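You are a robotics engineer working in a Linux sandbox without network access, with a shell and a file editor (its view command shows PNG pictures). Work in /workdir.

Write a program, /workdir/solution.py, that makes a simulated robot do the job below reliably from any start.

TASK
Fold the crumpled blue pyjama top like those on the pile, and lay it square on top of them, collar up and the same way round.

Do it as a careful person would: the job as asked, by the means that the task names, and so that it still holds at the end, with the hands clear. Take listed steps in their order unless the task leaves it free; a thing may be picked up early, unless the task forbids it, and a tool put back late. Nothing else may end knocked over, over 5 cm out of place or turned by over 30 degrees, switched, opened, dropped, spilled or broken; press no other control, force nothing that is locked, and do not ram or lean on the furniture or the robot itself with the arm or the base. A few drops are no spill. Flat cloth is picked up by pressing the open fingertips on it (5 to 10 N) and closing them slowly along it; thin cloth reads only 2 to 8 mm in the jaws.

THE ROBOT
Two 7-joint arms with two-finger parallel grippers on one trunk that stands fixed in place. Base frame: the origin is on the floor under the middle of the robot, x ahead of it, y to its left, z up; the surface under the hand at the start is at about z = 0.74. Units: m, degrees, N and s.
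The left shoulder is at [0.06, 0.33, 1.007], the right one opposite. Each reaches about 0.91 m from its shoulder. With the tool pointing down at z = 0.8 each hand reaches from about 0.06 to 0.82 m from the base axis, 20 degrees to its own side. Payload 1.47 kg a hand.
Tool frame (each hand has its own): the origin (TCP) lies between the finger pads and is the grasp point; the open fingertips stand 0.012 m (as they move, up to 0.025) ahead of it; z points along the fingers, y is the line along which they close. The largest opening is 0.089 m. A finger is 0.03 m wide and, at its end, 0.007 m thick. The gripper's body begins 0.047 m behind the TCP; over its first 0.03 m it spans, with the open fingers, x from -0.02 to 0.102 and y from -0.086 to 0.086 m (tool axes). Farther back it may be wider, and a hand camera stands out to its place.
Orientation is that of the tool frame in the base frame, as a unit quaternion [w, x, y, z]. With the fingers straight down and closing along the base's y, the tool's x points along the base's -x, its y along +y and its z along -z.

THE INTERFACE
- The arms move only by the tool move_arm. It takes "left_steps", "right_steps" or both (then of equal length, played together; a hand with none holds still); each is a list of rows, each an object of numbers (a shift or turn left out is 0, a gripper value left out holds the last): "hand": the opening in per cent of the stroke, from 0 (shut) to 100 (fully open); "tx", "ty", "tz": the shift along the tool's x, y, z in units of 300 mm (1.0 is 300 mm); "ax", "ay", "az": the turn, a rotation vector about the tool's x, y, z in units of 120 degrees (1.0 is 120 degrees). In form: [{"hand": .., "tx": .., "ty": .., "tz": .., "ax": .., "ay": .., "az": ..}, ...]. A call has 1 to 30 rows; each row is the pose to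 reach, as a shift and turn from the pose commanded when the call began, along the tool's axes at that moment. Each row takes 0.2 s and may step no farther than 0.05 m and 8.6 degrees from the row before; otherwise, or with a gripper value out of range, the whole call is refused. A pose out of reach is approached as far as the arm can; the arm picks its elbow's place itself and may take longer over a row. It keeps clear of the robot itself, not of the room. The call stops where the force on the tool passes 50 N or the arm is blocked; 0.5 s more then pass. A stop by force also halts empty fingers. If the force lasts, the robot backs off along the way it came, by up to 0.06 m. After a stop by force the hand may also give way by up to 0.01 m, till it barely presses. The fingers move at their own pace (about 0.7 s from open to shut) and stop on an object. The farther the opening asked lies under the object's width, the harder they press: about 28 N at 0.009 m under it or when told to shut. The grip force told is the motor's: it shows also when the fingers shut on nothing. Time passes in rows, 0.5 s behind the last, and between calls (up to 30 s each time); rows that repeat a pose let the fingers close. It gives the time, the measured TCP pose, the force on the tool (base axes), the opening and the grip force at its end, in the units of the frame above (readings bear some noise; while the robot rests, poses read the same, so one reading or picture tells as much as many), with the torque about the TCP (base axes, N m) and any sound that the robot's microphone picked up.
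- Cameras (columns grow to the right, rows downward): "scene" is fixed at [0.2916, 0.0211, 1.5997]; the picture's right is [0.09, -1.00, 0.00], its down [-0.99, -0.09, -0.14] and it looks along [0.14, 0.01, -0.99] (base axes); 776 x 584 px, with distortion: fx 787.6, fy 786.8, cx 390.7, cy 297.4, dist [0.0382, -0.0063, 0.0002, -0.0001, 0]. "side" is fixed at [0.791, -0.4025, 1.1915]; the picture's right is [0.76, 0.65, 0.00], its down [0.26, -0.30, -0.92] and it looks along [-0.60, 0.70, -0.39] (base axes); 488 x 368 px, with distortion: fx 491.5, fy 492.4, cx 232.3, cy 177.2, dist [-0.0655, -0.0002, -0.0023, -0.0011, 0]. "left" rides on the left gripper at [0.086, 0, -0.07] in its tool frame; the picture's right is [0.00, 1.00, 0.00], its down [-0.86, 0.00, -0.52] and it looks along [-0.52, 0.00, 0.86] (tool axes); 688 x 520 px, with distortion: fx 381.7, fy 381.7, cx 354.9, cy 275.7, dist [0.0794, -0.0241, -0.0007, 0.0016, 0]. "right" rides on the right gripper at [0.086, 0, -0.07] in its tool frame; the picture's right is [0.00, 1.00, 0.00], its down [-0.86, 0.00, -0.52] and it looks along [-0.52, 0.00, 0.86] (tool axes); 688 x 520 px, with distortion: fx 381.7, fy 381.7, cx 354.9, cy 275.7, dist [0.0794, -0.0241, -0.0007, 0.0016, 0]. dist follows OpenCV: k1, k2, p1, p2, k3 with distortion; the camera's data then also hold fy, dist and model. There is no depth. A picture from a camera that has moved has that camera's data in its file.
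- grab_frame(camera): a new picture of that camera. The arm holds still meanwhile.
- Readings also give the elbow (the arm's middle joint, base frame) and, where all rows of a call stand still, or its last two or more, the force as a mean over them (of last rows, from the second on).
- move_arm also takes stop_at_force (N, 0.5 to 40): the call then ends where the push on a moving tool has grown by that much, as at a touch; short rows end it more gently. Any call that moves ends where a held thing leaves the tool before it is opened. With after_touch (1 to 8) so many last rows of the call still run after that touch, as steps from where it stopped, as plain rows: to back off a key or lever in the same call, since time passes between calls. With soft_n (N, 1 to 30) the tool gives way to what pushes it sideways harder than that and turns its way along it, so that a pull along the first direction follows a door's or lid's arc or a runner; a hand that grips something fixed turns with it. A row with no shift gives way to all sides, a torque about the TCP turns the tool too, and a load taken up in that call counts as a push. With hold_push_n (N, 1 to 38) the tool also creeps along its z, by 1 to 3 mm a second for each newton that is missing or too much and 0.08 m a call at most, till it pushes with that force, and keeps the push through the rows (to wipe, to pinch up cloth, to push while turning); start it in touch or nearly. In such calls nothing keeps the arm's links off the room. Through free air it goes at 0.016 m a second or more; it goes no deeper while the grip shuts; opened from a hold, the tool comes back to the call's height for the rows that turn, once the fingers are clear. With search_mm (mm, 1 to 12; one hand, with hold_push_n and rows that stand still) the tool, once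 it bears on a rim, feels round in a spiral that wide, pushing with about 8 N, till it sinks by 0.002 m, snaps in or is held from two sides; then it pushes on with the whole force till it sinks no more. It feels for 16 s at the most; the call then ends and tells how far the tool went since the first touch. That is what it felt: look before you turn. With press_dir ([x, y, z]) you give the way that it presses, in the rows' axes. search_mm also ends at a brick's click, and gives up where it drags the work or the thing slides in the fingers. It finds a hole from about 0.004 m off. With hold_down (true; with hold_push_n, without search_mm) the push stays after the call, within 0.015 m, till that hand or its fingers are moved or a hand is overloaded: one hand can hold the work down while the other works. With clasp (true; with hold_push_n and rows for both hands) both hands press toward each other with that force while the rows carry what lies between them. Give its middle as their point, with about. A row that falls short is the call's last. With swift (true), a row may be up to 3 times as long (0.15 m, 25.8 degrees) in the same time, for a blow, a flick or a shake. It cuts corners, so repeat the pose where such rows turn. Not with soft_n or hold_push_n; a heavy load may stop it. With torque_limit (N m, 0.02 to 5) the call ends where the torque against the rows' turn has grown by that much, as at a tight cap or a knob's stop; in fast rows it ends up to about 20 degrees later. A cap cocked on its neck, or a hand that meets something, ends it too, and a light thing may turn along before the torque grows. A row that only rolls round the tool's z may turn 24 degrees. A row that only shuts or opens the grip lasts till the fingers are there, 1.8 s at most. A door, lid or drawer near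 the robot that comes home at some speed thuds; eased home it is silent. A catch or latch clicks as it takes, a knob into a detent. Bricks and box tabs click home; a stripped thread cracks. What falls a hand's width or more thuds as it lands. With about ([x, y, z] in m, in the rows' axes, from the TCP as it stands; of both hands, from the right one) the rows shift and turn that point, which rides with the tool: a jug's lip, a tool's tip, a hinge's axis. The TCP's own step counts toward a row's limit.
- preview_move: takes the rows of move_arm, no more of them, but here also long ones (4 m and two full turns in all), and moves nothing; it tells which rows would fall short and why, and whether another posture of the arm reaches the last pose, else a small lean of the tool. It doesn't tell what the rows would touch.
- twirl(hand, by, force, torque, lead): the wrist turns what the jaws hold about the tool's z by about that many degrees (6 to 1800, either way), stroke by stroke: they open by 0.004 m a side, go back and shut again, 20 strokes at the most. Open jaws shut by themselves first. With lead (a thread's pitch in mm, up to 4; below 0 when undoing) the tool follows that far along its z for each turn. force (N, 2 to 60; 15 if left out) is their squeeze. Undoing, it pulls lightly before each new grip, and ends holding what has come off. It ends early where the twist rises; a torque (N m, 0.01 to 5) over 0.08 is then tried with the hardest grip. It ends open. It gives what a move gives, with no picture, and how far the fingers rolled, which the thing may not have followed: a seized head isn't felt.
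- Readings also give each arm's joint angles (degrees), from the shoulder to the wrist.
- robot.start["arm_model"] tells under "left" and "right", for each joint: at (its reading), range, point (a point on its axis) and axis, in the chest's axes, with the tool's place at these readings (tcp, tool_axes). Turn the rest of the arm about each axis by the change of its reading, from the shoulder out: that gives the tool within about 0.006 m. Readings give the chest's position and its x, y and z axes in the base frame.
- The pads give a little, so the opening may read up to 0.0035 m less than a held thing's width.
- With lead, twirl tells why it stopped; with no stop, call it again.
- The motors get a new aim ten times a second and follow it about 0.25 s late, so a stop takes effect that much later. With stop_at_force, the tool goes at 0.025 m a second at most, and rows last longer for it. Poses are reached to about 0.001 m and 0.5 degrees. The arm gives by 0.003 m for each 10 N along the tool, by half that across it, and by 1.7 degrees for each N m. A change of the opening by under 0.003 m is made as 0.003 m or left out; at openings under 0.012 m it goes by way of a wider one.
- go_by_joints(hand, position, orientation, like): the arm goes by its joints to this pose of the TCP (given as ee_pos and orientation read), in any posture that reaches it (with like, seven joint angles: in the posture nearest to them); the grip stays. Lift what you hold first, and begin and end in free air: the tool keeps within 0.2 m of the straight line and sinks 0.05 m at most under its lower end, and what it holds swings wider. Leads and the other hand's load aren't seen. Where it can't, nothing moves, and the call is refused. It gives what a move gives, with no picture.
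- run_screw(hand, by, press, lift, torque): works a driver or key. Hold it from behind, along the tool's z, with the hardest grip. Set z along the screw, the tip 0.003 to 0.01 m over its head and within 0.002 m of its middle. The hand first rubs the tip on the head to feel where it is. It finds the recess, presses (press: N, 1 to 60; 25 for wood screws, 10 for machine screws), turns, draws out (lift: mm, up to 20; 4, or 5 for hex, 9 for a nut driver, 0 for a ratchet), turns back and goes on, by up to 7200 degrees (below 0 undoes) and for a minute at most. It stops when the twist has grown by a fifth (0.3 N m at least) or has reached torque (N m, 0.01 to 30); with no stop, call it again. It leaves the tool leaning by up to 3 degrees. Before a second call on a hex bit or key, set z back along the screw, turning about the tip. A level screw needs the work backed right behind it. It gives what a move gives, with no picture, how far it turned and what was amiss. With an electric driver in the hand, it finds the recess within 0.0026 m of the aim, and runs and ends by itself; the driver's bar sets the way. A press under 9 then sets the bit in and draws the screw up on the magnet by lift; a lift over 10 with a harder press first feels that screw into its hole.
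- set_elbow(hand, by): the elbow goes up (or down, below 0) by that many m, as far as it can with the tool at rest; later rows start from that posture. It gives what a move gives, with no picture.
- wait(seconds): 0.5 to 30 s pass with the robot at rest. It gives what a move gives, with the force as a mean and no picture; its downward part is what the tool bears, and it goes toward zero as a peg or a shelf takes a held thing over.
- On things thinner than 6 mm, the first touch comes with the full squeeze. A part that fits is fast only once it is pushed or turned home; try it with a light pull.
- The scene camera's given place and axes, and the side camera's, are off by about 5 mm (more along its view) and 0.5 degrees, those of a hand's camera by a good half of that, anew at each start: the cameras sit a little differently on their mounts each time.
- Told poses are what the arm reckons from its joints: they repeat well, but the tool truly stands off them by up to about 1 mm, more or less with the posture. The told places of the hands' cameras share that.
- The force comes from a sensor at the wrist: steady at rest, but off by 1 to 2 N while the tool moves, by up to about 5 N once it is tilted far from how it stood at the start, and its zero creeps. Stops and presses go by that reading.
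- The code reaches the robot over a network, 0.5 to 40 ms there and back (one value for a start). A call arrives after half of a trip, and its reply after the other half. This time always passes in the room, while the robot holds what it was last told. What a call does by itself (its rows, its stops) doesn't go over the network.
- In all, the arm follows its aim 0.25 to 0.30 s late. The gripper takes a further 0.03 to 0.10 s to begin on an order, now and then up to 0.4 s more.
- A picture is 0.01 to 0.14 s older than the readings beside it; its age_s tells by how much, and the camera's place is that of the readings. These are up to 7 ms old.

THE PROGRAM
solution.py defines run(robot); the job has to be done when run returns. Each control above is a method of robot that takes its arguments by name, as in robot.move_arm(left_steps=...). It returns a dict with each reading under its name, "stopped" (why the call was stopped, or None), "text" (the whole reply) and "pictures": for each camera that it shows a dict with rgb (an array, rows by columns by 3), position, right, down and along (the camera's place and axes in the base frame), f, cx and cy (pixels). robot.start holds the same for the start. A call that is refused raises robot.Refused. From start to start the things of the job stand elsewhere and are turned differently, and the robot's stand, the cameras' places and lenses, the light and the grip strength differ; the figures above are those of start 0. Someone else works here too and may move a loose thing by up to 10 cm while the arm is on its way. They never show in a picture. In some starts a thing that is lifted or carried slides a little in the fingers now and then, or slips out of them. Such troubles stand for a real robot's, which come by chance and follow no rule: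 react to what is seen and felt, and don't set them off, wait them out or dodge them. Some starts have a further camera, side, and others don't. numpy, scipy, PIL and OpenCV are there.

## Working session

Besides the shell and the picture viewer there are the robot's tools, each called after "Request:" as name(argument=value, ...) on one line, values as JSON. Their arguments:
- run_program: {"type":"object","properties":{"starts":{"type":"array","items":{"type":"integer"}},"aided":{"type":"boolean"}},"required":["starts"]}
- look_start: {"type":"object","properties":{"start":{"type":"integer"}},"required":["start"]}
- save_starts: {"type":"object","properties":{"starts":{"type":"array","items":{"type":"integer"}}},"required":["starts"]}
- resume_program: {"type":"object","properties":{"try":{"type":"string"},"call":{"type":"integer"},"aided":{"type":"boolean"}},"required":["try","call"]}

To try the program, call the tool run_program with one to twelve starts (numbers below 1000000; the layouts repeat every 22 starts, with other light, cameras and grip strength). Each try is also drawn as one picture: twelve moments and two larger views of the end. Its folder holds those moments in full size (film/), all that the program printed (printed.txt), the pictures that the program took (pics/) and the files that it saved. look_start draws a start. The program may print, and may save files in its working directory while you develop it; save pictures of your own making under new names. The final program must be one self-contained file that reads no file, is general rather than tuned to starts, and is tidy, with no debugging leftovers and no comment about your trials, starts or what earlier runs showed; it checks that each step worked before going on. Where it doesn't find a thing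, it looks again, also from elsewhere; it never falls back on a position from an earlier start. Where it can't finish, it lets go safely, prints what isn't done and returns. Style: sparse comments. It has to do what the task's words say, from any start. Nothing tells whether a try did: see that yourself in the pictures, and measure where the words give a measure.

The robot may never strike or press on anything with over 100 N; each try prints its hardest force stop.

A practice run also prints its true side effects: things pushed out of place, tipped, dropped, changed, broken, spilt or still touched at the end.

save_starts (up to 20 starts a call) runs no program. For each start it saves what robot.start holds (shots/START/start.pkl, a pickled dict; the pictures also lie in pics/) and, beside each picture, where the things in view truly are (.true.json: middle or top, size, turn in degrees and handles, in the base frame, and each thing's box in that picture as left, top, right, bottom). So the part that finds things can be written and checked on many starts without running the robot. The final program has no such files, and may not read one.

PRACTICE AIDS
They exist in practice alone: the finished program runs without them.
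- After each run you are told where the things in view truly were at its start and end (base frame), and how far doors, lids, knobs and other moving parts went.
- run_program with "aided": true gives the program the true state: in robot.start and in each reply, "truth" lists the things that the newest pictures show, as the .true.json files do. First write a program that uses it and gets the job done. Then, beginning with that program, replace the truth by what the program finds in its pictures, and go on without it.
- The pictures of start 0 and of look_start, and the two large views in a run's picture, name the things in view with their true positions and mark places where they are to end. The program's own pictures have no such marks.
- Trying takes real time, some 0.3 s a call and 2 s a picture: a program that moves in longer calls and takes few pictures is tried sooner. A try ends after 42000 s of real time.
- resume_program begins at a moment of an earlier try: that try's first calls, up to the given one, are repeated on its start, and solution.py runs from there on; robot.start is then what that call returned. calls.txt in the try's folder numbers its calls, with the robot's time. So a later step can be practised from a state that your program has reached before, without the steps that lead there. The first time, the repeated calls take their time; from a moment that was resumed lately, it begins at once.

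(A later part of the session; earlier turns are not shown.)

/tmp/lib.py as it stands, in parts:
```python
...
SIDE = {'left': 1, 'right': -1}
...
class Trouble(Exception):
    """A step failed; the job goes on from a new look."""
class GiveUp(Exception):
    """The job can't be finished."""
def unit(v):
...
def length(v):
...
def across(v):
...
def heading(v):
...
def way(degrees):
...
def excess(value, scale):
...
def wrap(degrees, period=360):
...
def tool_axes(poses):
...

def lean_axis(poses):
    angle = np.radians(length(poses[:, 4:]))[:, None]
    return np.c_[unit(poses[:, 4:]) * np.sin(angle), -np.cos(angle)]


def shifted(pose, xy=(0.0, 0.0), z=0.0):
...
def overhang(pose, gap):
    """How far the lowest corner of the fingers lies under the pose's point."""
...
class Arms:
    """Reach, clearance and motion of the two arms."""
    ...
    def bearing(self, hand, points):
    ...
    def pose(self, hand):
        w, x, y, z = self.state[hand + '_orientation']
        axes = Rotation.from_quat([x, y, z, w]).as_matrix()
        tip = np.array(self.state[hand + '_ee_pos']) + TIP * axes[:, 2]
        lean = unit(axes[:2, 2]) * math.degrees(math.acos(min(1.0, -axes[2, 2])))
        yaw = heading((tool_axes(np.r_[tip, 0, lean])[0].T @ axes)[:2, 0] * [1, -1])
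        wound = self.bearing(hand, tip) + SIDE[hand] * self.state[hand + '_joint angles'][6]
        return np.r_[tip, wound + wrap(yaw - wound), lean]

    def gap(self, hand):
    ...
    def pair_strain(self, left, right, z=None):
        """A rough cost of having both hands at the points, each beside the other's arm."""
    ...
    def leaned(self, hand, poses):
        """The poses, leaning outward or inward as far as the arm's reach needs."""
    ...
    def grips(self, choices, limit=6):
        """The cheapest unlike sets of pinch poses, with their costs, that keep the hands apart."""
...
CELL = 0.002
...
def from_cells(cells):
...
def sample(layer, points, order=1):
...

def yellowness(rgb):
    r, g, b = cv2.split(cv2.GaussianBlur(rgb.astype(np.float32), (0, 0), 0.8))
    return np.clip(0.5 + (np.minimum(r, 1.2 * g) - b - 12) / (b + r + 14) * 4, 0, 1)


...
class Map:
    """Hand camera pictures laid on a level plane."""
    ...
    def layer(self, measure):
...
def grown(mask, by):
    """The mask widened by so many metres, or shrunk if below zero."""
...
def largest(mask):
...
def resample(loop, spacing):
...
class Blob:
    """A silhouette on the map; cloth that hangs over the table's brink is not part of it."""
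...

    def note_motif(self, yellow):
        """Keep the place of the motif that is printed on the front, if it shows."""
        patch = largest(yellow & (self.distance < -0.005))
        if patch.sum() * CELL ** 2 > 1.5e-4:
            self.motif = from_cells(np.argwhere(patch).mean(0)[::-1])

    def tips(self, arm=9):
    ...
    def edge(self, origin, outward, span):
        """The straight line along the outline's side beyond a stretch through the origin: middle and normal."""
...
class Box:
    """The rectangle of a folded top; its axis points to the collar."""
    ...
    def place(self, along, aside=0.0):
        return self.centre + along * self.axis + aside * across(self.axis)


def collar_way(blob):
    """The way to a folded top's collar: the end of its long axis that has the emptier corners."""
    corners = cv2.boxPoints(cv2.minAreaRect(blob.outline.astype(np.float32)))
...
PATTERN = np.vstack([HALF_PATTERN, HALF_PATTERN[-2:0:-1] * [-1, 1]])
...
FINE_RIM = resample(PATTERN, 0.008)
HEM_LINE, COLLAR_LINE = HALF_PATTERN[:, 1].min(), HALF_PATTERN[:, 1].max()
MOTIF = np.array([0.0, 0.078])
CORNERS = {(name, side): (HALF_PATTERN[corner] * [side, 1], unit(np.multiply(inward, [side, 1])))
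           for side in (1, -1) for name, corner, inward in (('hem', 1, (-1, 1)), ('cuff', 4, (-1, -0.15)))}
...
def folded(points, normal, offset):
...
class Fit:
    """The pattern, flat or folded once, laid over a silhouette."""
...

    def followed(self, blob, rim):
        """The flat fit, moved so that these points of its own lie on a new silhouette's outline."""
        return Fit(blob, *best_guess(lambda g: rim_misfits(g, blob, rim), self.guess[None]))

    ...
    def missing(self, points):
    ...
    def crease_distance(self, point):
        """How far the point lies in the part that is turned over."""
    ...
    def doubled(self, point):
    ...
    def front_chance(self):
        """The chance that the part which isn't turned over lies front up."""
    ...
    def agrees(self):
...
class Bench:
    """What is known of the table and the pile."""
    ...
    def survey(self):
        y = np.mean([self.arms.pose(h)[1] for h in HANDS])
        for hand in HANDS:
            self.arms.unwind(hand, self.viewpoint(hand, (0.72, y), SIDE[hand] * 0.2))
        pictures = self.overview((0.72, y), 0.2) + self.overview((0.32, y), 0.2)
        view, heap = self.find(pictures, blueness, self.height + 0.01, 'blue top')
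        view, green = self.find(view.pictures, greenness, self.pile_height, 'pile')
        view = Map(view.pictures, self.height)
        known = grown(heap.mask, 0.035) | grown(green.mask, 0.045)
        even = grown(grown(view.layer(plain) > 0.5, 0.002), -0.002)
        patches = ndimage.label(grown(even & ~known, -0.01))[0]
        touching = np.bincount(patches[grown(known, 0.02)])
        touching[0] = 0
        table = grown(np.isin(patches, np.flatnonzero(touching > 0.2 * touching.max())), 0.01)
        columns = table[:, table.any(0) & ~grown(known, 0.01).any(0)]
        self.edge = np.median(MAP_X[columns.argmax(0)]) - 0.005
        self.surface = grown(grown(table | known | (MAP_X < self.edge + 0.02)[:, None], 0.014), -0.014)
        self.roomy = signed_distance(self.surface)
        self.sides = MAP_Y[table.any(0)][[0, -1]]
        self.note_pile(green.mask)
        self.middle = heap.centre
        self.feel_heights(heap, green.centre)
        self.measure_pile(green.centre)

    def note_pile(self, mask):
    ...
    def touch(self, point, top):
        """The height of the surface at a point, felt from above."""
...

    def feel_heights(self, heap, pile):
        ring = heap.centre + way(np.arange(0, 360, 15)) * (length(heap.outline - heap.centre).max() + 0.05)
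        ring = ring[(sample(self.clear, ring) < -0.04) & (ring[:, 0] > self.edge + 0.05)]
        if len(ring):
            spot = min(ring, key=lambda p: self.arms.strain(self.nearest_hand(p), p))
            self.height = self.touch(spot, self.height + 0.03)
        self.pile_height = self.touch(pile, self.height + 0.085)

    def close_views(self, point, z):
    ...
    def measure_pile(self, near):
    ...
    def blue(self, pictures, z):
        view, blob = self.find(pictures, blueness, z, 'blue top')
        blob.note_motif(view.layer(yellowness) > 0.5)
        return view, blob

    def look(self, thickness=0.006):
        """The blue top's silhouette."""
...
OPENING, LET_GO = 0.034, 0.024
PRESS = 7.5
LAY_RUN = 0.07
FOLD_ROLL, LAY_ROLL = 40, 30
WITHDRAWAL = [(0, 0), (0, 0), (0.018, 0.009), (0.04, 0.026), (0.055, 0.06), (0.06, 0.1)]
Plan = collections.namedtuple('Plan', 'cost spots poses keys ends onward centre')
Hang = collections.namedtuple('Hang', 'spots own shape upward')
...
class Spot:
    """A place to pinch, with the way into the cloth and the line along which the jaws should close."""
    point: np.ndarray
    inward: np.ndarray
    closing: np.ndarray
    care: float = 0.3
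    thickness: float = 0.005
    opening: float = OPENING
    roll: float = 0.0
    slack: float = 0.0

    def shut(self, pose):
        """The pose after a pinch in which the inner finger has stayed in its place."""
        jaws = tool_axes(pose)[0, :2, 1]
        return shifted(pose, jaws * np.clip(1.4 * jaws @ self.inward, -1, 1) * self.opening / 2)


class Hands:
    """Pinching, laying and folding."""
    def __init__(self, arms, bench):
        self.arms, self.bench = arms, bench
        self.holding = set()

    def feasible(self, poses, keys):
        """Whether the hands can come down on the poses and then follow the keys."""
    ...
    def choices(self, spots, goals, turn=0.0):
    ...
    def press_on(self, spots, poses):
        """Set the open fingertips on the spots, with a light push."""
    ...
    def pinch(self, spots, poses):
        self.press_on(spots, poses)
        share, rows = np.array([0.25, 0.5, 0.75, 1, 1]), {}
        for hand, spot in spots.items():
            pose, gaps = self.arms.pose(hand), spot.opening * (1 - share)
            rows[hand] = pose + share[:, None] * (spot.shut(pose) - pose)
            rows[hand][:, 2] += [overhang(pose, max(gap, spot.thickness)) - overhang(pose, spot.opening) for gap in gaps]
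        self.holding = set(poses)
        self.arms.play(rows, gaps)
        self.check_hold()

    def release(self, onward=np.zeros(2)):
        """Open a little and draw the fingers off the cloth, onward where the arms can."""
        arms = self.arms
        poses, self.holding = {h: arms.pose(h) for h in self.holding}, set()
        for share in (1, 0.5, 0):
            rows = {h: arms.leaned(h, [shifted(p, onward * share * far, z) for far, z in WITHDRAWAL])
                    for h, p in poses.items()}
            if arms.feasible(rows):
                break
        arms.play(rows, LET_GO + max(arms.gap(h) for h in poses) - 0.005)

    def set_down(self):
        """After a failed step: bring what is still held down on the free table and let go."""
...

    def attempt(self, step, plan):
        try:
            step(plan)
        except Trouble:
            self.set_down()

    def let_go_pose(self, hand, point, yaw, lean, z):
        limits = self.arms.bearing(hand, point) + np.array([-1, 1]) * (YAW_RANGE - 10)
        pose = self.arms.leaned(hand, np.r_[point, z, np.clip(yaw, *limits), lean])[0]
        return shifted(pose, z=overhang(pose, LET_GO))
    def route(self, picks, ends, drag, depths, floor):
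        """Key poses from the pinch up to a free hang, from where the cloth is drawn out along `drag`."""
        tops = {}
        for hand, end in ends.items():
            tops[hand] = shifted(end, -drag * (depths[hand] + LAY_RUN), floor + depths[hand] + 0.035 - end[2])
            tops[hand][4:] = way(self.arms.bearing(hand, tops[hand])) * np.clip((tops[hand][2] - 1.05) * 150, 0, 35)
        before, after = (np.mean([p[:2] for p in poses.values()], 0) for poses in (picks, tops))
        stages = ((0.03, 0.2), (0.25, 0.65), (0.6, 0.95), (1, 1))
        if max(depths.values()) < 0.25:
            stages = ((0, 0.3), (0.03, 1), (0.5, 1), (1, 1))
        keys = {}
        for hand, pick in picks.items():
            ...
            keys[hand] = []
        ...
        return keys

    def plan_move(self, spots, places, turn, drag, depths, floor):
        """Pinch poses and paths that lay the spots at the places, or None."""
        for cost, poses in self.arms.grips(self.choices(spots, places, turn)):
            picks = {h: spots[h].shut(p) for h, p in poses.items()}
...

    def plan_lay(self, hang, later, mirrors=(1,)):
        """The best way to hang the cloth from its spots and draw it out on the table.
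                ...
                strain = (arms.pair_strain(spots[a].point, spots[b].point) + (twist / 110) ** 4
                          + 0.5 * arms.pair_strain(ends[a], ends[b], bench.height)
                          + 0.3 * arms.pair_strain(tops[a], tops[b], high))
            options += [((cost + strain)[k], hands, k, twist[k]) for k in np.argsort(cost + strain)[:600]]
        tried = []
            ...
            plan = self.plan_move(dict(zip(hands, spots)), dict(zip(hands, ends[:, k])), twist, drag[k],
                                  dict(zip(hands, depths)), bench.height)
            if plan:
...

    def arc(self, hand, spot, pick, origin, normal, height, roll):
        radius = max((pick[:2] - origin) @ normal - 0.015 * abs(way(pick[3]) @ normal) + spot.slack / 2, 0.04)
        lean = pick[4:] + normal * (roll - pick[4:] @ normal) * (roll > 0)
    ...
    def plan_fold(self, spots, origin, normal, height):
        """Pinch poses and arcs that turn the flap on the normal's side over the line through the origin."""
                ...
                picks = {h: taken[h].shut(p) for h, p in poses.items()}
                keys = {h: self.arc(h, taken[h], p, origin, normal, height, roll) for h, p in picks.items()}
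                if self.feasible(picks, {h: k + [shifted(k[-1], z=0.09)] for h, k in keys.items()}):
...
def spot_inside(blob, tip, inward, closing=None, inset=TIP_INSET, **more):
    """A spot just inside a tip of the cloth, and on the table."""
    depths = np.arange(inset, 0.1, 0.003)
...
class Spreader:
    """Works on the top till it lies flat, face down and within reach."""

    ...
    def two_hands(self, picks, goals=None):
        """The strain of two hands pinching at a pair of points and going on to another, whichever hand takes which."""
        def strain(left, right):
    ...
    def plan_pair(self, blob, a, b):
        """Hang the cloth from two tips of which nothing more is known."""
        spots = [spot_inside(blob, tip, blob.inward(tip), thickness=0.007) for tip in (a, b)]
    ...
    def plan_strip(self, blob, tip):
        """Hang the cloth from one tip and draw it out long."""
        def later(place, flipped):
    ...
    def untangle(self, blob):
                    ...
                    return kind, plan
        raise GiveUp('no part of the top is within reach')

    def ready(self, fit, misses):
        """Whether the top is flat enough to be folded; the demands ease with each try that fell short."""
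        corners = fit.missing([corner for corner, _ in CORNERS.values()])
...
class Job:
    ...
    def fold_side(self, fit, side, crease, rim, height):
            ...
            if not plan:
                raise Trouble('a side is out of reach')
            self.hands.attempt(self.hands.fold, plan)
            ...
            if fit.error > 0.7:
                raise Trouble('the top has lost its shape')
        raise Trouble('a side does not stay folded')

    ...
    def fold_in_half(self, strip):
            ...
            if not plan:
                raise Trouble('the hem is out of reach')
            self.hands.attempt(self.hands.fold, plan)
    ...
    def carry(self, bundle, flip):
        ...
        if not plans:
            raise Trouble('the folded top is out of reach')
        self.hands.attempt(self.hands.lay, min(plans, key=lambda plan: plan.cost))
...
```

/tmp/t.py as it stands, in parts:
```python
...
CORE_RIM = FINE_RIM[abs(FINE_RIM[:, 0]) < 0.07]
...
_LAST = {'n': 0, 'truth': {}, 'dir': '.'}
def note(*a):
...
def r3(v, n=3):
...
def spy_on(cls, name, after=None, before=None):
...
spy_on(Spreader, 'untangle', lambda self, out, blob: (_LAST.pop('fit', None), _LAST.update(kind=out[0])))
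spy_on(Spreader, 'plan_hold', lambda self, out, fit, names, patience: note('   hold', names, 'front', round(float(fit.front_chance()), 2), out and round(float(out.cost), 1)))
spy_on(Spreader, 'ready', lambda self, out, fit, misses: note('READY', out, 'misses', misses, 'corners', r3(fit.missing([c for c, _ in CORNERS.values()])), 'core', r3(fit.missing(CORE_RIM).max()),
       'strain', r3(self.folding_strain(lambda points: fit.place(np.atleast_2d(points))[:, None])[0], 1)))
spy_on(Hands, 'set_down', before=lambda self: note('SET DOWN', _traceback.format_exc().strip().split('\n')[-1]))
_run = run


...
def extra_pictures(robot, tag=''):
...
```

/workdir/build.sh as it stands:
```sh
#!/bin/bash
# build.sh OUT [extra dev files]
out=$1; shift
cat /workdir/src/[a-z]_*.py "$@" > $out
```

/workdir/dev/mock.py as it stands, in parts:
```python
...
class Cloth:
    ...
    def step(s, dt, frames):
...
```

```bash
cd /workdir; cp -r src src_007; python - <<'EOF'
import re
def sub(path, old, new, count=1):
    s = open(path).read()
    assert s.count(old) >= 1, (path, old)
    open(path, 'w').write(s.replace(old, new, count))

# ---- arms
sub('src/b_arms.py', '''def lean_axis(poses):''', '''def pose_of(tip, axes, about):
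    """The pose with these tool axes whose yaw is nearest to `about`."""
    lean = unit(axes[:2, 2]) * math.degrees(math.acos(min(1.0, -axes[2, 2])))
    yaw = heading((tool_axes(np.r_[tip, 0, lean])[0].T @ axes)[:2, 0] * [1, -1])
    return np.r_[tip, about + wrap(yaw - about), lean]


def lean_axis(poses):''')
sub('src/b_arms.py', '''        lean = unit(axes[:2, 2]) * math.degrees(math.acos(min(1.0, -axes[2, 2])))
        yaw = heading((tool_axes(np.r_[tip, 0, lean])[0].T @ axes)[:2, 0] * [1, -1])
        wound = self.bearing(hand, tip) + SIDE[hand] * self.state[hand + '_joint angles'][6]
        return np.r_[tip, wound + wrap(yaw - wound), lean]
''', '''        return pose_of(tip, axes, self.bearing(hand, tip) + SIDE[hand] * self.state[hand + '_joint angles'][6])
''')

# ---- sight
sub('src/c_sight.py', '''def yellowness(rgb):
    r, g, b = cv2.split(cv2.GaussianBlur(rgb.astype(np.float32), (0, 0), 0.8))
    return np.clip(0.5 + (np.minimum(r, 1.2 * g) - b - 12) / (b + r + 14) * 4, 0, 1)
''', '''def warmth(rgb):
    r, g, b = cv2.split(cv2.GaussianBlur(rgb.astype(np.float32), (0, 0), 0.8))
    return (np.minimum(r, 1.2 * g) - b) / (b + r + 14)
''')
sub('src/c_sight.py', '''    def note_motif(self, yellow):
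        """Keep the place of the motif that is printed on the front, if it shows."""
        patch = largest(yellow & (self.distance < -0.005))
        if patch.sum() * CELL ** 2 > 1.5e-4:
            self.motif = from_cells(np.argwhere(patch).mean(0)[::-1])
''', '''    def with_motif(self, warm):
        """The silhouette with the light print of the top's front in it, if that shows."""
        inside = self.distance < -0.005
        light = warm > np.median(warm[inside]) + 0.17
        if (light & inside).sum() * CELL ** 2 < 6e-5:
            return self
        notch = grown(grown(self.mask, 0.04), -0.04) & grown(light & inside, 0.045)
        whole = Blob(self.mask | notch, self.brink)
        whole.motif = from_cells(np.median(np.argwhere(light & (whole.distance < -0.005)), 0)[::-1])
        return whole
''')
sub('src/c_sight.py', '''        return self.centre + along * self.axis + aside * across(self.axis)
''', '''        return self.centre + along * self.axis + aside * across(self.axis)

    def corners(self):
        return np.array([self.place(a * self.length, b * self.width) for a in (0.5, -0.5) for b in (0.5, -0.5)])
''')

# ---- shirt
sub('src/d_shirt.py', '''    def followed(self, blob, rim):
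        """The flat fit, moved so that these points of its own lie on a new silhouette's outline."""
        return Fit(''', '''    def followed(self, blob, crease, normal):
        """The flat fit, moved along with the part of the outline that a fold has left as it was."""
        outline = resample(self.blob.outline, 0.008)
        rim = self.own(outline[((outline - crease) @ normal < -0.025) & (outline[:, 0] > blob.brink + 0.008)])
        return Fit(''')

# ---- eyes
sub('src/e_eyes.py', '''        blob.note_motif(view.layer(yellowness) > 0.5)
        return view, blob
''', '''        return view, blob.with_motif(view.layer(warmth))
''')
sub('src/e_eyes.py', '''        self.feel_heights(heap, green.centre)
        self.measure_pile(green.centre)
''', '''        self.feel_table(heap)
        self.feel_pile(green.centre)
''')
sub('src/e_eyes.py', '''    def feel_heights(self, heap, pile):''', '''    def feel_table(self, heap):''')
sub('src/e_eyes.py', '''            self.height = self.touch(spot, self.height + 0.03)
        self.pile_height = self.touch(pile, self.height + 0.085)
''', '''            felt = self.touch(spot, self.height + 0.03)
            if abs(felt - self.height) < 0.015:
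                self.height = felt

    def feel_pile(self, near):
        for _ in range(3):
            self.measure_pile(near)
            near = self.pile.centre
            felt = self.touch(near, self.height + 0.085)
            if felt > self.height + 0.015:
                self.pile_height = felt
                return
        raise GiveUp('the pile was not felt')
''')
s = open('src/e_eyes.py').read()
s += '''
    def look_on_pile(self):
        """The folded top's rectangle on the pile."""
        z = self.pile_height + 0.012
        view, blob = self.blue(self.close_views(self.pile.centre, z), z)
        green = Map(view.pictures, self.pile_height).layer(greenness) > 0.5
        stray = largest(grown(green & ~grown(self.pile_mask, 0.012) & grown(self.pile_mask, 0.12), -0.002))
        if stray.sum() * CELL ** 2 > 5e-4:
            self.note_pile(self.pile_mask | grown(stray, 0.016))
            raise Trouble('the pile has been moved')
        return Box(blob, self.pile.axis)
'''
open('src/e_eyes.py', 'w').write(s)

# ---- hands
p = 'src/f_hands.py'
sub(p, '''    slack: float = 0.0
''', '')
sub(p, ''' + spot.slack / 2, 0.04)''', ''', 0.04)''')
sub(p, '''def arc(self, hand, spot, pick,''', '''def arc(self, hand, pick,''')
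sub(p, '''self.arc(h, taken[h], p,''', '''self.arc(h, p,''')
sub(p, '''        self.holding = set()

    def feasible''', '''        self.holding, self.released, self.pinches = set(), [], 0

    def just_held(self, point):
        return any(length(point - place) < 0.07 for place in self.released)

    def feasible''')
sub(p, '''        self.press_on(spots, poses)
''', '''        if self.pinches == MOST_PINCHES:
            raise GiveUp('too many steps have failed')
        self.pinches += 1
        self.press_on(spots, poses)
''')
sub(p, '''PRESS = 7.5
''', '''PRESS = 7.5
MOST_PINCHES = 44
''')
sub(p, '''        for share in (1, 0.5, 0):
''', '''        self.released = [pose[:2] for pose in poses.values()]
        for share in (1, 0.5, 0):
''')
sub(p, '''    def attempt(self, step, plan):
        try:
            step(plan)
        except Trouble:
            self.set_down()
''', '''    def attempt(self, step, plan):
        """Whether the step ran to its end; the hands are empty after it either way."""
        try:
            step(plan)
        except Trouble:
            self.set_down()
            return False
        return True
''')
sub(p, '''            tops[hand][4:] = way(self.arms.bearing(hand, tops[hand])) * np.clip((tops[hand][2] - 1.05) * 150, 0, 35)
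''', '''            tops[hand][4:] = way(self.arms.bearing(hand, tops[hand])) * np.clip((tops[hand][2] - 1.05) * 150, 0, 35)
            if short:
                tops[hand][4:] = across(drag) * (end[4:] @ across(drag))
''')
sub(p, '''        tops = {}
''', '''        tops, short = {}, max(depths.values()) < 0.25
''')
sub(p, '''        stages = ((0.03, 0.2), (0.25, 0.65), (0.6, 0.95), (1, 1))
        if max(depths.values()) < 0.25:
            stages = ((0, 0.3), (0.03, 1), (0.5, 1), (1, 1))
''', '''        stages = ((0, 0.3), (0.03, 1), (0.5, 1), (1, 1)) if short else ((0.03, 0.2), (0.25, 0.65), (0.6, 0.95), (1, 1))
''')
sub(p, '''    def plan_move(self, spots, places, turn, drag, depths, floor):
        """Pinch poses and paths that lay the spots at the places, or None."""
''', '''    def plan_carry(self, hand, spot, place, turn, drag, depth):
        """A pinch and a path that lay a folded edge on the pile, as level in the fingers as it was taken."""
        arms, floor = self.arms, self.bench.pile_height
        for cost, poses in arms.grips(self.choices({hand: spot}, {hand: place}, turn), 12):
            pick = spot.shut(poses[hand])
            axes = Rotation.from_euler('z', turn, degrees=True).as_matrix() @ tool_axes(pick)[0]
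            rolled = math.degrees(math.atan2(-axes[:2, 2] @ drag, -axes[2, 2]))
            for roll in range(LAY_ROLL, -36, -5):
                tipping = Rotation.from_rotvec(np.r_[across(drag), 0] * (roll - rolled), degrees=True).as_matrix()
                end = pose_of(np.r_[place, floor + 0.007 + spot.thickness], tipping @ axes, pick[3] + turn)
                end = shifted(end, z=overhang(end, LET_GO))
                if abs(arms.leaned(hand, end) - end).max() < 1:
                    keys = self.route({hand: pick}, {hand: end}, drag, {hand: depth}, floor)
                    if self.feasible({hand: pick}, {hand: keys[hand] + [end, shifted(end, z=0.09)]}):
                        cost += ((LAY_ROLL - roll) / 30) ** 2 + arms.strain(hand, place, floor)
                        return Plan(cost, {hand: spot}, poses, keys, {hand: end}, drag, self.bench.pile.centre)
        return None

    def plan_move(self, spots, places, turn, drag, depths):
        """Pinch poses and paths that lay the spots at the places on the table, or None."""
        floor = self.bench.height
''')
sub(p, '''                                  dict(zip(hands, depths)), bench.height)''', '''                                  dict(zip(hands, depths)))''')
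sub(p, '''                          + 0.5 * arms.pair_strain(ends[a], ends[b], bench.height)
''', '''                          + 0.5 * arms.pair_strain(ends[a], ends[b], bench.height)
                          + 0.3 * arms.pair_strain(*(ends[[a, b]] + 0.05 * drag), bench.height).clip(0, 20)
''')
EOF
cat > src/g_job.py <<'EOF'

# ---------------------------------------------------------------- spreading

NEARLY_FLAT = 0.112
HEM, CUFFS = (('hem', 1), ('hem', -1)), (('cuff', 1), ('cuff', -1))
SIDES = {side: (('hem', side), ('cuff', side)) for side in (1, -1)}
# For each pair of corners: the way up when the top hangs from it, and the pairs that then come out clean.
HOLDS = {SIDES[1]: (way(-7), [SIDES[-1]]), SIDES[-1]: (way(187), [SIDES[1]]),
         HEM: (way(-90), list(SIDES.values())), CUFFS: (way(90), [HEM])}
HELD_AT = {'hem': np.array([0.14, -0.19]), 'cuff': np.array([0.22, 0.11])}
FLAW_COST = {'hem': 18, 'cuff': 12}
STRIP = np.array([[0, 0], [-0.2, 0.08], [-0.46, 0.05], [-0.46, -0.05], [-0.2, -0.08]])
TIP_INSET, EDGE_INSET = 0.022, 0.013
NECK_RIM = FINE_RIM[(abs(FINE_RIM[:, 0]) < 0.1) & (FINE_RIM[:, 1] > 0)]
HEM_RIM = FINE_RIM[(abs(FINE_RIM[:, 0]) < 0.07) & (FINE_RIM[:, 1] < 0)]


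def spot_inside(blob, tip, inward, closing=None, inset=TIP_INSET, **more):
    """A spot just inside a tip of the cloth, and on the table."""
    depths = np.arange(inset, 0.1, 0.003)
    points = tip + depths[:, None] * inward
    good = (points[:, 0] > blob.brink + 0.02) & (sample(blob.distance, points) < -0.008)
    return Spot(points[np.argmax(good)], inward, inward if closing is None else closing, **more)


class Spreader:
    """Works on the top till it lies flat, face down and within reach."""

    def __init__(self, arms, bench, hands):
        self.arms, self.bench, self.hands = arms, bench, hands
        self.moves = []
        self.chance = np.random.default_rng(0)

    def two_hands(self, picks, goals=None):
        """The strain of two hands pinching at a pair of points and going on to another, whichever hand takes which."""
        def strain(left, right):
            onward = 0 if goals is None else self.arms.pair_strain(goals[left], goals[right], self.bench.height)
            return self.arms.pair_strain(picks[left], picks[right]) + 0.5 * onward
        return np.minimum(strain(0, 1), strain(1, 0))

    def one_hand(self, picks, goals):
        return np.minimum(*(self.arms.strain(h, picks) + 0.5 * self.arms.strain(h, goals, self.bench.height)
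                            for h in HANDS))

    def corner_picks(self, place, names):
        """Where the corners of a flat top are pinched, and a cost for what of them hangs over the brink."""
        points = place([HELD_AT[kind] * [side, 1] for kind, side in names])
        hanging = np.maximum(self.bench.edge + 0.03 - points[..., 0], 0)
        points[..., 0] += hanging
        return points, sum(excess(part, 0.008 if kind == 'hem' else 0.03) for part, (kind, _) in zip(hanging, names))

    def folding_strain(self, place):
        hem, collar = place([[0.064, -0.195], [-0.064, -0.195]]), place([[0.064, 0.16], [-0.064, 0.16]])
        cost = np.minimum(self.two_hands(hem, collar), 14 + self.one_hand(hem.mean(0), collar.mean(0)))
        for side, names in SIDES.items():
            (picks, hanging), goals = self.corner_picks(place, names), place([[side * 0.03, -0.19], [-side * 0.02, 0.11]])
            cost += hanging + np.minimum(self.two_hands(picks, goals), 4 + self.one_hand(picks, goals).sum(0))
        cost += excess(self.bench.edge + 0.02 - place([[0.14, 0.175], [-0.14, 0.175]])[..., 0], 0.01).max(0)
        return cost + self.one_hand(place([0, 0])[0], self.bench.pile.centre).clip(0, 20)

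    def holding_strain(self, place, pairs):
        picks = [self.corner_picks(place, names) for names in pairs]
        return np.min([self.two_hands(points) + hanging for points, hanging in picks], 0)

    def nearness(self, place, shape):
        reach = np.minimum(*(self.arms.strain(h, place(shape)) for h in HANDS)).clip(0, 6).max(0)
        return reach + excess(length(place(shape.mean(0))[0] - self.bench.workplace), 0.08)

    def corner_spot(self, fit, name, upward):
        """The spot at a corner, the point of the pattern that is then held, and how far the corner is spoilt."""
        corner, inward = CORNERS[name]
        guess = fit.place(corner)
        way_in = unit(fit.place(corner + 0.03 * inward) - guess)
        tip = fit.blob.corner(guess, way_in)
        creased = abs(fit.crease_distance(corner)) < 0.04
        if creased:
            spot = spot_inside(fit.blob, tip, fit.blob.inward(tip))
        elif name[0] == 'hem':
            spot = spot_inside(fit.blob, tip, way_in, unit(guess - fit.place(corner - 0.02 * upward)), care=0.6)
        else:
            spot = spot_inside(fit.blob, tip, way_in)
        flaw = np.clip((length(spot.point - guess) - TIP_INSET - 0.012) / 0.025, 0.4 * self.hands.just_held(spot.point), 1)
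        held = corner + inward * (np.clip((spot.point - guess) @ way_in, TIP_INSET, 0.05) + 0.012)
        return spot, held, max(flaw, creased)

    def plan_hold(self, fit, names, patience):
        """Hang the top from two of its corners and lay it out; a further step costs `patience`."""
        inside = [CORNERS[n][0] + 0.02 * CORNERS[n][1] for n in names]
        if any(fit.doubled(p) and abs(fit.crease_distance(p)) > 0.04 for p in inside):
            return None
        upward, clean = HOLDS[names]
        spots, own, flaws = zip(*(self.corner_spot(fit, n, upward) for n in names))
        flat = 0 if names == CUFFS else 0.9 - 0.6 * max(flaws)
        front = fit.front_chance()

        def later(place, flipped):
            done = flat * np.where(flipped, front, 1 - front)
            holding = np.minimum(self.holding_strain(place, clean), 8 + self.holding_strain(place, SIDES.values()))
            return done * np.minimum(self.folding_strain(place), 45) + (1 - done) * patience + (1.1 - done) * holding

        shape = folded(PATTERN, upward, (np.array(own) @ upward).max() + 0.04)
        plan = self.hands.plan_lay(Hang(spots, own, shape, upward), later, (1, -1))
        spoilt = sum(FLAW_COST[kind] * flaw for (kind, _), flaw in zip(names, flaws))
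        return plan and plan._replace(cost=plan.cost + spoilt + 5 * (names == CUFFS) + 4 * self.moves[-4:].count(names))

    def plan_pair(self, blob, a, b):
        """Hang the cloth from two tips of which nothing more is known."""
        def later(place, _):
            return self.nearness(place, shape) + 0.5 * self.two_hands(place(shape[1:3])).clip(0, 12)
        spots = [spot_inside(blob, tip, blob.inward(tip), thickness=0.007) for tip in (a, b)]
        half, depth = (0.23, 0.33) if length(a - b) > 0.36 else (0.21, 0.43)
        shape = np.array([[half, 0], [0.15, -depth], [-0.15, -depth], [-half, 0]])
        return self.hands.plan_lay(Hang(spots, shape[[0, 3]], shape, way(90)), later)

    def plan_strip(self, blob, tip):
        """Hang the cloth from one tip and draw it out long."""
        def later(place, _):
            return self.two_hands(place([[0, 0], [-0.42, 0]])) + 0.5 * self.nearness(place, STRIP)
        spot = spot_inside(blob, tip, blob.inward(tip), thickness=0.007)
        return self.hands.plan_lay(Hang([spot], STRIP[:1], STRIP, way(0)), later)

    def untangle(self, blob):
        """For a top whose lie isn't understood: draw it out from a fresh tip, then hang it from both ends."""
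        ends, before = blob.ends(), self.moves[-1] if self.moves else None
        if length(ends[1] - ends[0]) > {'strip': 0.3, 'ends': np.inf, None: np.inf}.get(before, 0.4):
            plan = self.plan_pair(blob, *ends)
            if plan:
                return 'ends', plan
        tips = [tip for tip, _, _ in blob.tips()] + list(ends)
        doubt = min(0.02 * len(self.moves), 0.4)
        tips.sort(key=lambda tip: 0.1 * self.hands.just_held(tip)
                  - length(tip - blob.centre) * self.chance.uniform(1 - doubt, 1))
        for tip in tips + list(blob.outline[::20]):
            plan = self.plan_strip(blob, tip)
            if plan:
                return 'strip', plan
        raise GiveUp('no part of the top is within reach')

    def ready(self, fit, misses):
        """Whether the top is flat enough to be folded; the demands ease with each try that fell short."""
        ease = min(misses, 6)
        hem, cuffs = (fit.missing([CORNERS[n][0] for n in names]).max() for names in (HEM, CUFFS))
        return (fit.blob.motif is None and fit.error < 0.7 + 0.08 * ease
                and hem < 0.035 + 0.004 * ease and cuffs < 0.055 + 0.004 * ease
                and fit.missing(NECK_RIM).max() < 0.012 + 0.001 * ease
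                and fit.missing(HEM_RIM).max() < 0.02 + 0.002 * ease
                and self.folding_strain(lambda points: fit.place(np.atleast_2d(points))[:, None])[0] < 30 + 8 * misses)

    def spread(self):
        misses = 0
        while True:
            blob = self.bench.look()
            fit = Fit.flat(blob)
            if blob.area > NEARLY_FLAT and fit.error < 1.4 and fit.worst < 0.09:
                if self.ready(fit, misses):
                    self.moves.append('fold')
                    return fit
                misses += blob.motif is None
            else:
                fit = Fit.creased(blob)
                fit = fit if fit.error < 0.7 and fit.worst < 0.06 and fit.agrees() else None
            plans = [(names, self.plan_hold(fit, names, 20 + 6 * misses)) for names in HOLDS] if fit else []
            plans = [(names, plan) for names, plan in plans if plan]
            kind, plan = min(plans, key=lambda pair: pair[1].cost) if plans else self.untangle(blob)
            self.moves.append(kind)
            self.hands.attempt(self.hands.lay, plan)


# ---------------------------------------------------------------- folding and stacking

LAST_FRESH_START = 32
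SIZE_MARGIN = np.array([0.012, 0.008])
SIDE_BULGE, END_BULGE = 0.009, 0.007
HEM_TAPER, ONE_HAND_TAPER = 0.014, 0.03
FOLD_GRIP = 0.017


class Job:
    def __init__(self, robot):
        self.arms = Arms(robot)
        self.bench = Bench(robot, self.arms)
        self.hands = Hands(self.arms, self.bench)
        self.spreader = Spreader(self.arms, self.bench, self.hands)

    def size(self):
        """The length and width to fold to; the pile's rounded edges make it look a little smaller."""
        return np.array([self.bench.pile.length, self.bench.pile.width]) + SIZE_MARGIN

    def leeway(self):
        """A factor on the limits that grows as the steps run out."""
        return np.interp(self.hands.pinches, [14, LAST_FRESH_START], [1.0, 1.3])

    def flap_spots(self, fit, origin, normal, least):
        """Spots at the cuff and the hem corner of a side, as far as they still lie beyond the crease."""
        blob, lengthwise = fit.blob, way(fit.turn + 90)
        beyond, along = (blob.outline - origin) @ normal, fit.own(blob.outline)[:, 1]
        spots = []
        sleeve, hem = (beyond > least) & (along > 0), (beyond > least) & (along < -0.08)
        if sleeve.any():
            tip = blob.outline[sleeve][np.argmax((beyond + 0.5 * along)[sleeve])]
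            spots.append(spot_inside(blob, tip, unit(-normal - 0.4 * lengthwise), normal, care=0.6))
        if hem.any():
            tip = blob.outline[hem][np.argmax((beyond - 0.7 * along)[hem])]
            spots.append(spot_inside(blob, tip + 0.018 * lengthwise, -normal, inset=EDGE_INSET, care=0.6))
        return spots

    def fold_side(self, fit, side, half_widths, height):
        """Fold one side over, with both hands or corner by corner; the half widths are those at hem and shoulder."""
        for tries in range(5):
            origin, upper = fit.place(np.c_[side * half_widths, [HEM_LINE, COLLAR_LINE]])
            normal = -side * across(unit(upper - origin))
            spots = self.flap_spots(fit, origin, normal, 0.035 if tries else 0.02)
            if not spots:
                return fit
            plans = (self.hands.plan_fold(some, origin + SIDE_BULGE * normal, normal, height)
                     for some in [spots] + [[spot] for spot in spots])
            plan = next((plan for plan in plans if plan and (plan.cost < 10 or len(plan.spots) == 1)), None)
            if not plan:
                raise Trouble('a side is out of reach')
            self.hands.attempt(self.hands.fold, plan)
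            fit = fit.followed(self.bench.look(0.008), origin, normal)
            if fit.error > 0.7:
                raise Trouble('the top has lost its shape')
        raise Trouble('a side does not stay folded')

    def fold_sides(self, fit):
        width, lengthwise = self.size()[1], way(fit.turn + 90)
        both = self.plan_half(fit.place([0, HEM_LINE]), lengthwise, width - HEM_TAPER, fit.centre, 2)
        half_widths = np.array([width - (HEM_TAPER if both else ONE_HAND_TAPER), width]) / 2
        side = 1 if way(fit.turn)[0] < 0 else -1
        fit = self.fold_side(fit, side, half_widths, 0.012)
        crease, _ = fit.blob.edge(fit.place([0, 0.09]), side * way(fit.turn), 0.16)
        short = np.clip(width / 2 - abs(fit.own(crease)[0]), -0.016, 0.016)
        fit = self.fold_side(fit, -side, half_widths + 0.5 * short, 0.017)
        return Box(fit.blob, lengthwise)

    def plan_half(self, hem, axis, width, crease, count):
        asides = [0] if count == 1 else [width / 2 - 0.02, 0.02 - width / 2]
        spots = [Spot(hem + EDGE_INSET * axis + aside * across(axis), axis, axis, care=1.0 if count == 2 else 3.0,
                      thickness=0.008) for aside in asides]
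        return self.hands.plan_fold(spots, crease, -axis, 0.024)

    def check_strip(self, strip):
        sides = [strip.blob.edge(strip.place(0.1), s * across(strip.axis), 0.14)[0] for s in (1, -1)]
        misfit = max(abs(length(sides[0] - sides[1]) + 0.004 - self.size()[1]) / 0.021, strip.spill / 0.02,
                     abs(strip.length - COLLAR_LINE + HEM_LINE) / 0.035, (1 - strip.fill) / 0.13)
        if misfit > self.leeway() and self.hands.pinches < LAST_FRESH_START:
            raise Trouble('the sides are not folded to the width of the pile')

    def fold_in_half(self, strip):
        for _ in range(3):
            self.check_strip(strip)
            upper = max(self.size()[0], strip.length / 2 + 0.012) - END_BULGE
            (left, _), (right, _) = (strip.blob.edge(strip.place(0.04 - strip.length / 2), s * across(strip.axis), 0.05)
                                     for s in (1, -1))
            hem = strip.place(-strip.length / 2, strip.own((left + right) / 2)[1])
            plans = (self.plan_half(hem, strip.axis, length(left - right), strip.place(strip.length / 2 - upper), count)
                     for count in (2, 1))
            plan = next((plan for plan in plans if plan), None)
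            if not plan:
                raise Trouble('the hem is out of reach')
            self.hands.attempt(self.hands.fold, plan)
            strip = Box(self.bench.look(0.014), strip.axis)
            if strip.length < 0.3:
                return strip
        raise Trouble('the hem does not stay folded')

    def plan_carry(self, bundle, aim):
        """Take the bundle by its folded edge, let it hang and lay it on the pile with the printed half up."""
        pile = self.bench.pile
        spot = Spot(bundle.place(0.006 - bundle.length / 2), bundle.axis, bundle.axis,
                    care=5, thickness=0.012, opening=0.05, roll=24)
        axis = way(heading(pile.axis) + aim[2])
        place = pile.place(*aim[:2]) + (FOLD_GRIP - bundle.length / 2) * axis
        turn = wrap(heading(axis) - heading(bundle.axis) + 180 * (bundle.blob.motif is None))
        plans = [self.hands.plan_carry(hand, spot, place, some, -axis, bundle.length - 0.03)
                 for hand in HANDS for some in (turn, turn - math.copysign(360, turn))]
        if not any(plans):
            raise Trouble('the folded top is out of reach')
        return min(filter(None, plans), key=lambda plan: plan.cost)

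    def shape_fault(self, bundle):
        """How far the bundle is from a neat one of the pile's size; the limit is 1."""
        return max(abs([bundle.length, bundle.width] - self.size()).max() / 0.021,
                   bundle.spill / 0.012, (1 - bundle.fill) / 0.13)

    def place_fault(self, top):
        """How far the top is from lying square on the pile, front up and collar to collar; the limit is 1."""
        if top.blob.motif is None:
            return np.inf
        pile, half = self.bench.pile, self.size() / 2
        motif = top.own(top.blob.motif) - [top.length / 2 - COLLAR_LINE + MOTIF[1], 0]
        return max((abs(pile.own(top.blob.outline)) - half).max() / 0.012, abs(motif).max() / 0.022,
                   (half - abs(pile.own(top.corners()))).max() / 0.018, abs(wrap(heading(top.axis) - heading(pile.axis))) / 6)

    def stack(self, bundle):
        bench, aim = self.bench, np.zeros(3)
        bench.measure_pile(bench.pile.centre)
        for tries in range(5):
            if self.shape_fault(bundle) > 1.8 - 0.3 * min(tries, 2) and self.hands.pinches < LAST_FRESH_START:
                break
            laid = self.hands.attempt(self.hands.lay, self.plan_carry(bundle, aim))
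            if not laid and bundle.blob.motif is None:
                bundle = Box(bench.look(0.014), bundle.axis)
                continue
            bundle = bench.look_on_pile()
            if max(self.shape_fault(bundle), self.place_fault(bundle)) < max(self.leeway(), 1 + 0.07 * tries):
                return
            if bundle.blob.motif is None:
                break
            off = np.r_[bench.pile.own(bundle.centre), wrap(heading(bundle.axis) - heading(bench.pile.axis))]
            aim -= laid * 0.5 * np.clip(off, [-0.02, -0.015, -6], [0.02, 0.015, 6])
        raise Trouble('the top does not lie neatly on the pile')

    def run(self):
        self.bench.survey()
        for _ in range(8):
            try:
                return self.stack(self.fold_in_half(self.fold_sides(self.spreader.spread())))
            except Trouble as trouble:
                reason = trouble
                self.hands.set_down()
            if self.hands.pinches >= LAST_FRESH_START:
                break
        raise GiveUp(reason)


def run(robot):
    job = Job(robot)
    try:
        job.run()
    except (GiveUp, Trouble, robot.Refused) as reason:
        job.hands.set_down()
        print('The top is not folded and stacked:', reason)
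EOF
./build.sh /tmp/lib.py; python -m pyflakes /tmp/lib.py; awk 'length>125' /tmp/lib.py | head
```

```text
                   (half - abs(pile.own(top.corners()))).max() / 0.018, abs(wrap(heading(top.axis) - heading(pile.axis))) / 6)
python3.13: No module named pyflakes
```

```bash
cd /workdir; python - <<'EOF'
p='dev/debug.py'
s=open(p).read()
s=s.replace("""'core', r3(fit.missing(CORE_RIM).max()),""","""'neck', r3(fit.missing(NECK_RIM).max()), 'hem', r3(fit.missing(HEM_RIM).max()),""")
s=s.replace("""_run = run
""","""spy_on(Job, 'shape_fault', lambda self, out, b: note('   shape fault', r3(out, 2)))
spy_on(Job, 'place_fault', lambda self, out, t: note('   place fault', r3(out, 2), 'off', r3(self.bench.pile.own(t.centre)), r3(wrap(heading(t.axis) - heading(self.bench.pile.axis)), 1),
       'out', r3((abs(self.bench.pile.own(t.blob.outline)) - self.size() / 2).max(0)), 'in', r3((self.size() / 2 - abs(self.bench.pile.own(t.corners()))).max(0)),
       'motif', t.blob.motif is not None and r3(t.own(t.blob.motif) - [t.length / 2 - COLLAR_LINE + MOTIF[1], 0])))
spy_on(Spreader, 'corner_spot', lambda self, out, fit, name, up: _LAST.setdefault('flaws', {}).update({name: round(float(out[2]), 1)}))
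_run = run
""")
s=s.replace("""out and round(float(out.cost), 1)))""","""out and round(float(out.cost), 1), 'flaws', [_LAST.get('flaws', {}).get(n) for n in names]))""")
open(p,'w').write(s)
EOF
cat > dev/x3.py <<'EOF'


CAP = 7000


def _timed(self, *a, **kw):
    if _time.time() - _T0 > CAP:
        raise GiveUp('time')


spy_on(Hands, 'pinch', before=_timed)
spy_on(Hands, 'release', before=lambda self, *a: extra_pictures(self.arms.robot, 'before release'))
spy_on(Hands, 'stretch', after=lambda self, out, ends: extra_pictures(self.arms.robot, 'hang'))
spy_on(Job, 'fold_sides', before=lambda self, fit: (note('FLAT at call', self.arms.robot.calls), extra_pictures(self.arms.robot, 'flat')))
spy_on(Job, 'fold_in_half', before=lambda self, strip: (note('STRIP at call', self.arms.robot.calls), extra_pictures(self.arms.robot, 'strip')))
spy_on(Job, 'stack', before=lambda self, b: (note('BUNDLE at call', self.arms.robot.calls), extra_pictures(self.arms.robot, 'bundle')),
       after=lambda self, out, b: note('DONE'))
spy_on(Bench, 'look_on_pile', after=lambda self, out: extra_pictures(self.robot, 'placed'))
EOF
./build.sh /tmp/t.py dev/debug.py dev/ids0.py dev/x3.py; sed -i 's/^CAP = 7000/CAP = 150/' /tmp/t.py; (FLAT=1 python dev/runmock.py /tmp/t.py 13,11,21 & FLAT=-1 python dev/runmock.py /tmp/t.py 17,7,9; wait)
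```

```text
The top is not folded and stacked: a side does not stay folded
17 real 114 sim 743 awake 237 acts 37 downs 6 ikwarn 7 [(264.7, 'right', np.float64(0.234), [0.76, -0.07, 0.85], [175.0, -94.0, -29.0, 25.0, -141.0, 94.0, -35.0])]
The top is not folded and stacked: the top does not lie neatly on the pile
13 real 138 sim 709 awake 225 acts 36 downs 5 ikwarn 11 [(534.8, 'left', np.float64(0.016), [0.38, 0.35, 0.78], [-12.0, -5.0, 4.0, 161.0, 51.0, 24.0, -175.0])]
The top is not folded and stacked: time
7 real 150 sim 708 awake 265 acts 34 downs 4 ikwarn 10 [(334.8, 'left', np.float64(0.013), [0.83, 0.28, 0.8], [175.0, -116.0, -5.0, 52.0, -155.0, 97.0, -49.0])]
The top is not folded and stacked: time
11 real 151 sim 724 awake 269 acts 36 downs 2 ikwarn 9 [(140.0, 'left', np.float64(0.127), [0.64, 0.51, 0.85], [153.0, -116.0, -11.0, 89.0, -166.0, 141.0, 43.0])]
The top is not folded and stacked: time
9 real 152 sim 726 awake 257 acts 35 downs 3 ikwarn 4 [(542.4, 'right', np.float64(0.104), [0.68, -0.34, 0.85], [173.0, -116.0, -8.0, 85.0, -170.0, 140.0, -8.0])]
The top is not folded and stacked: time
21 real 154 sim 561 awake 212 acts 26 downs 3 ikwarn 0 []
```

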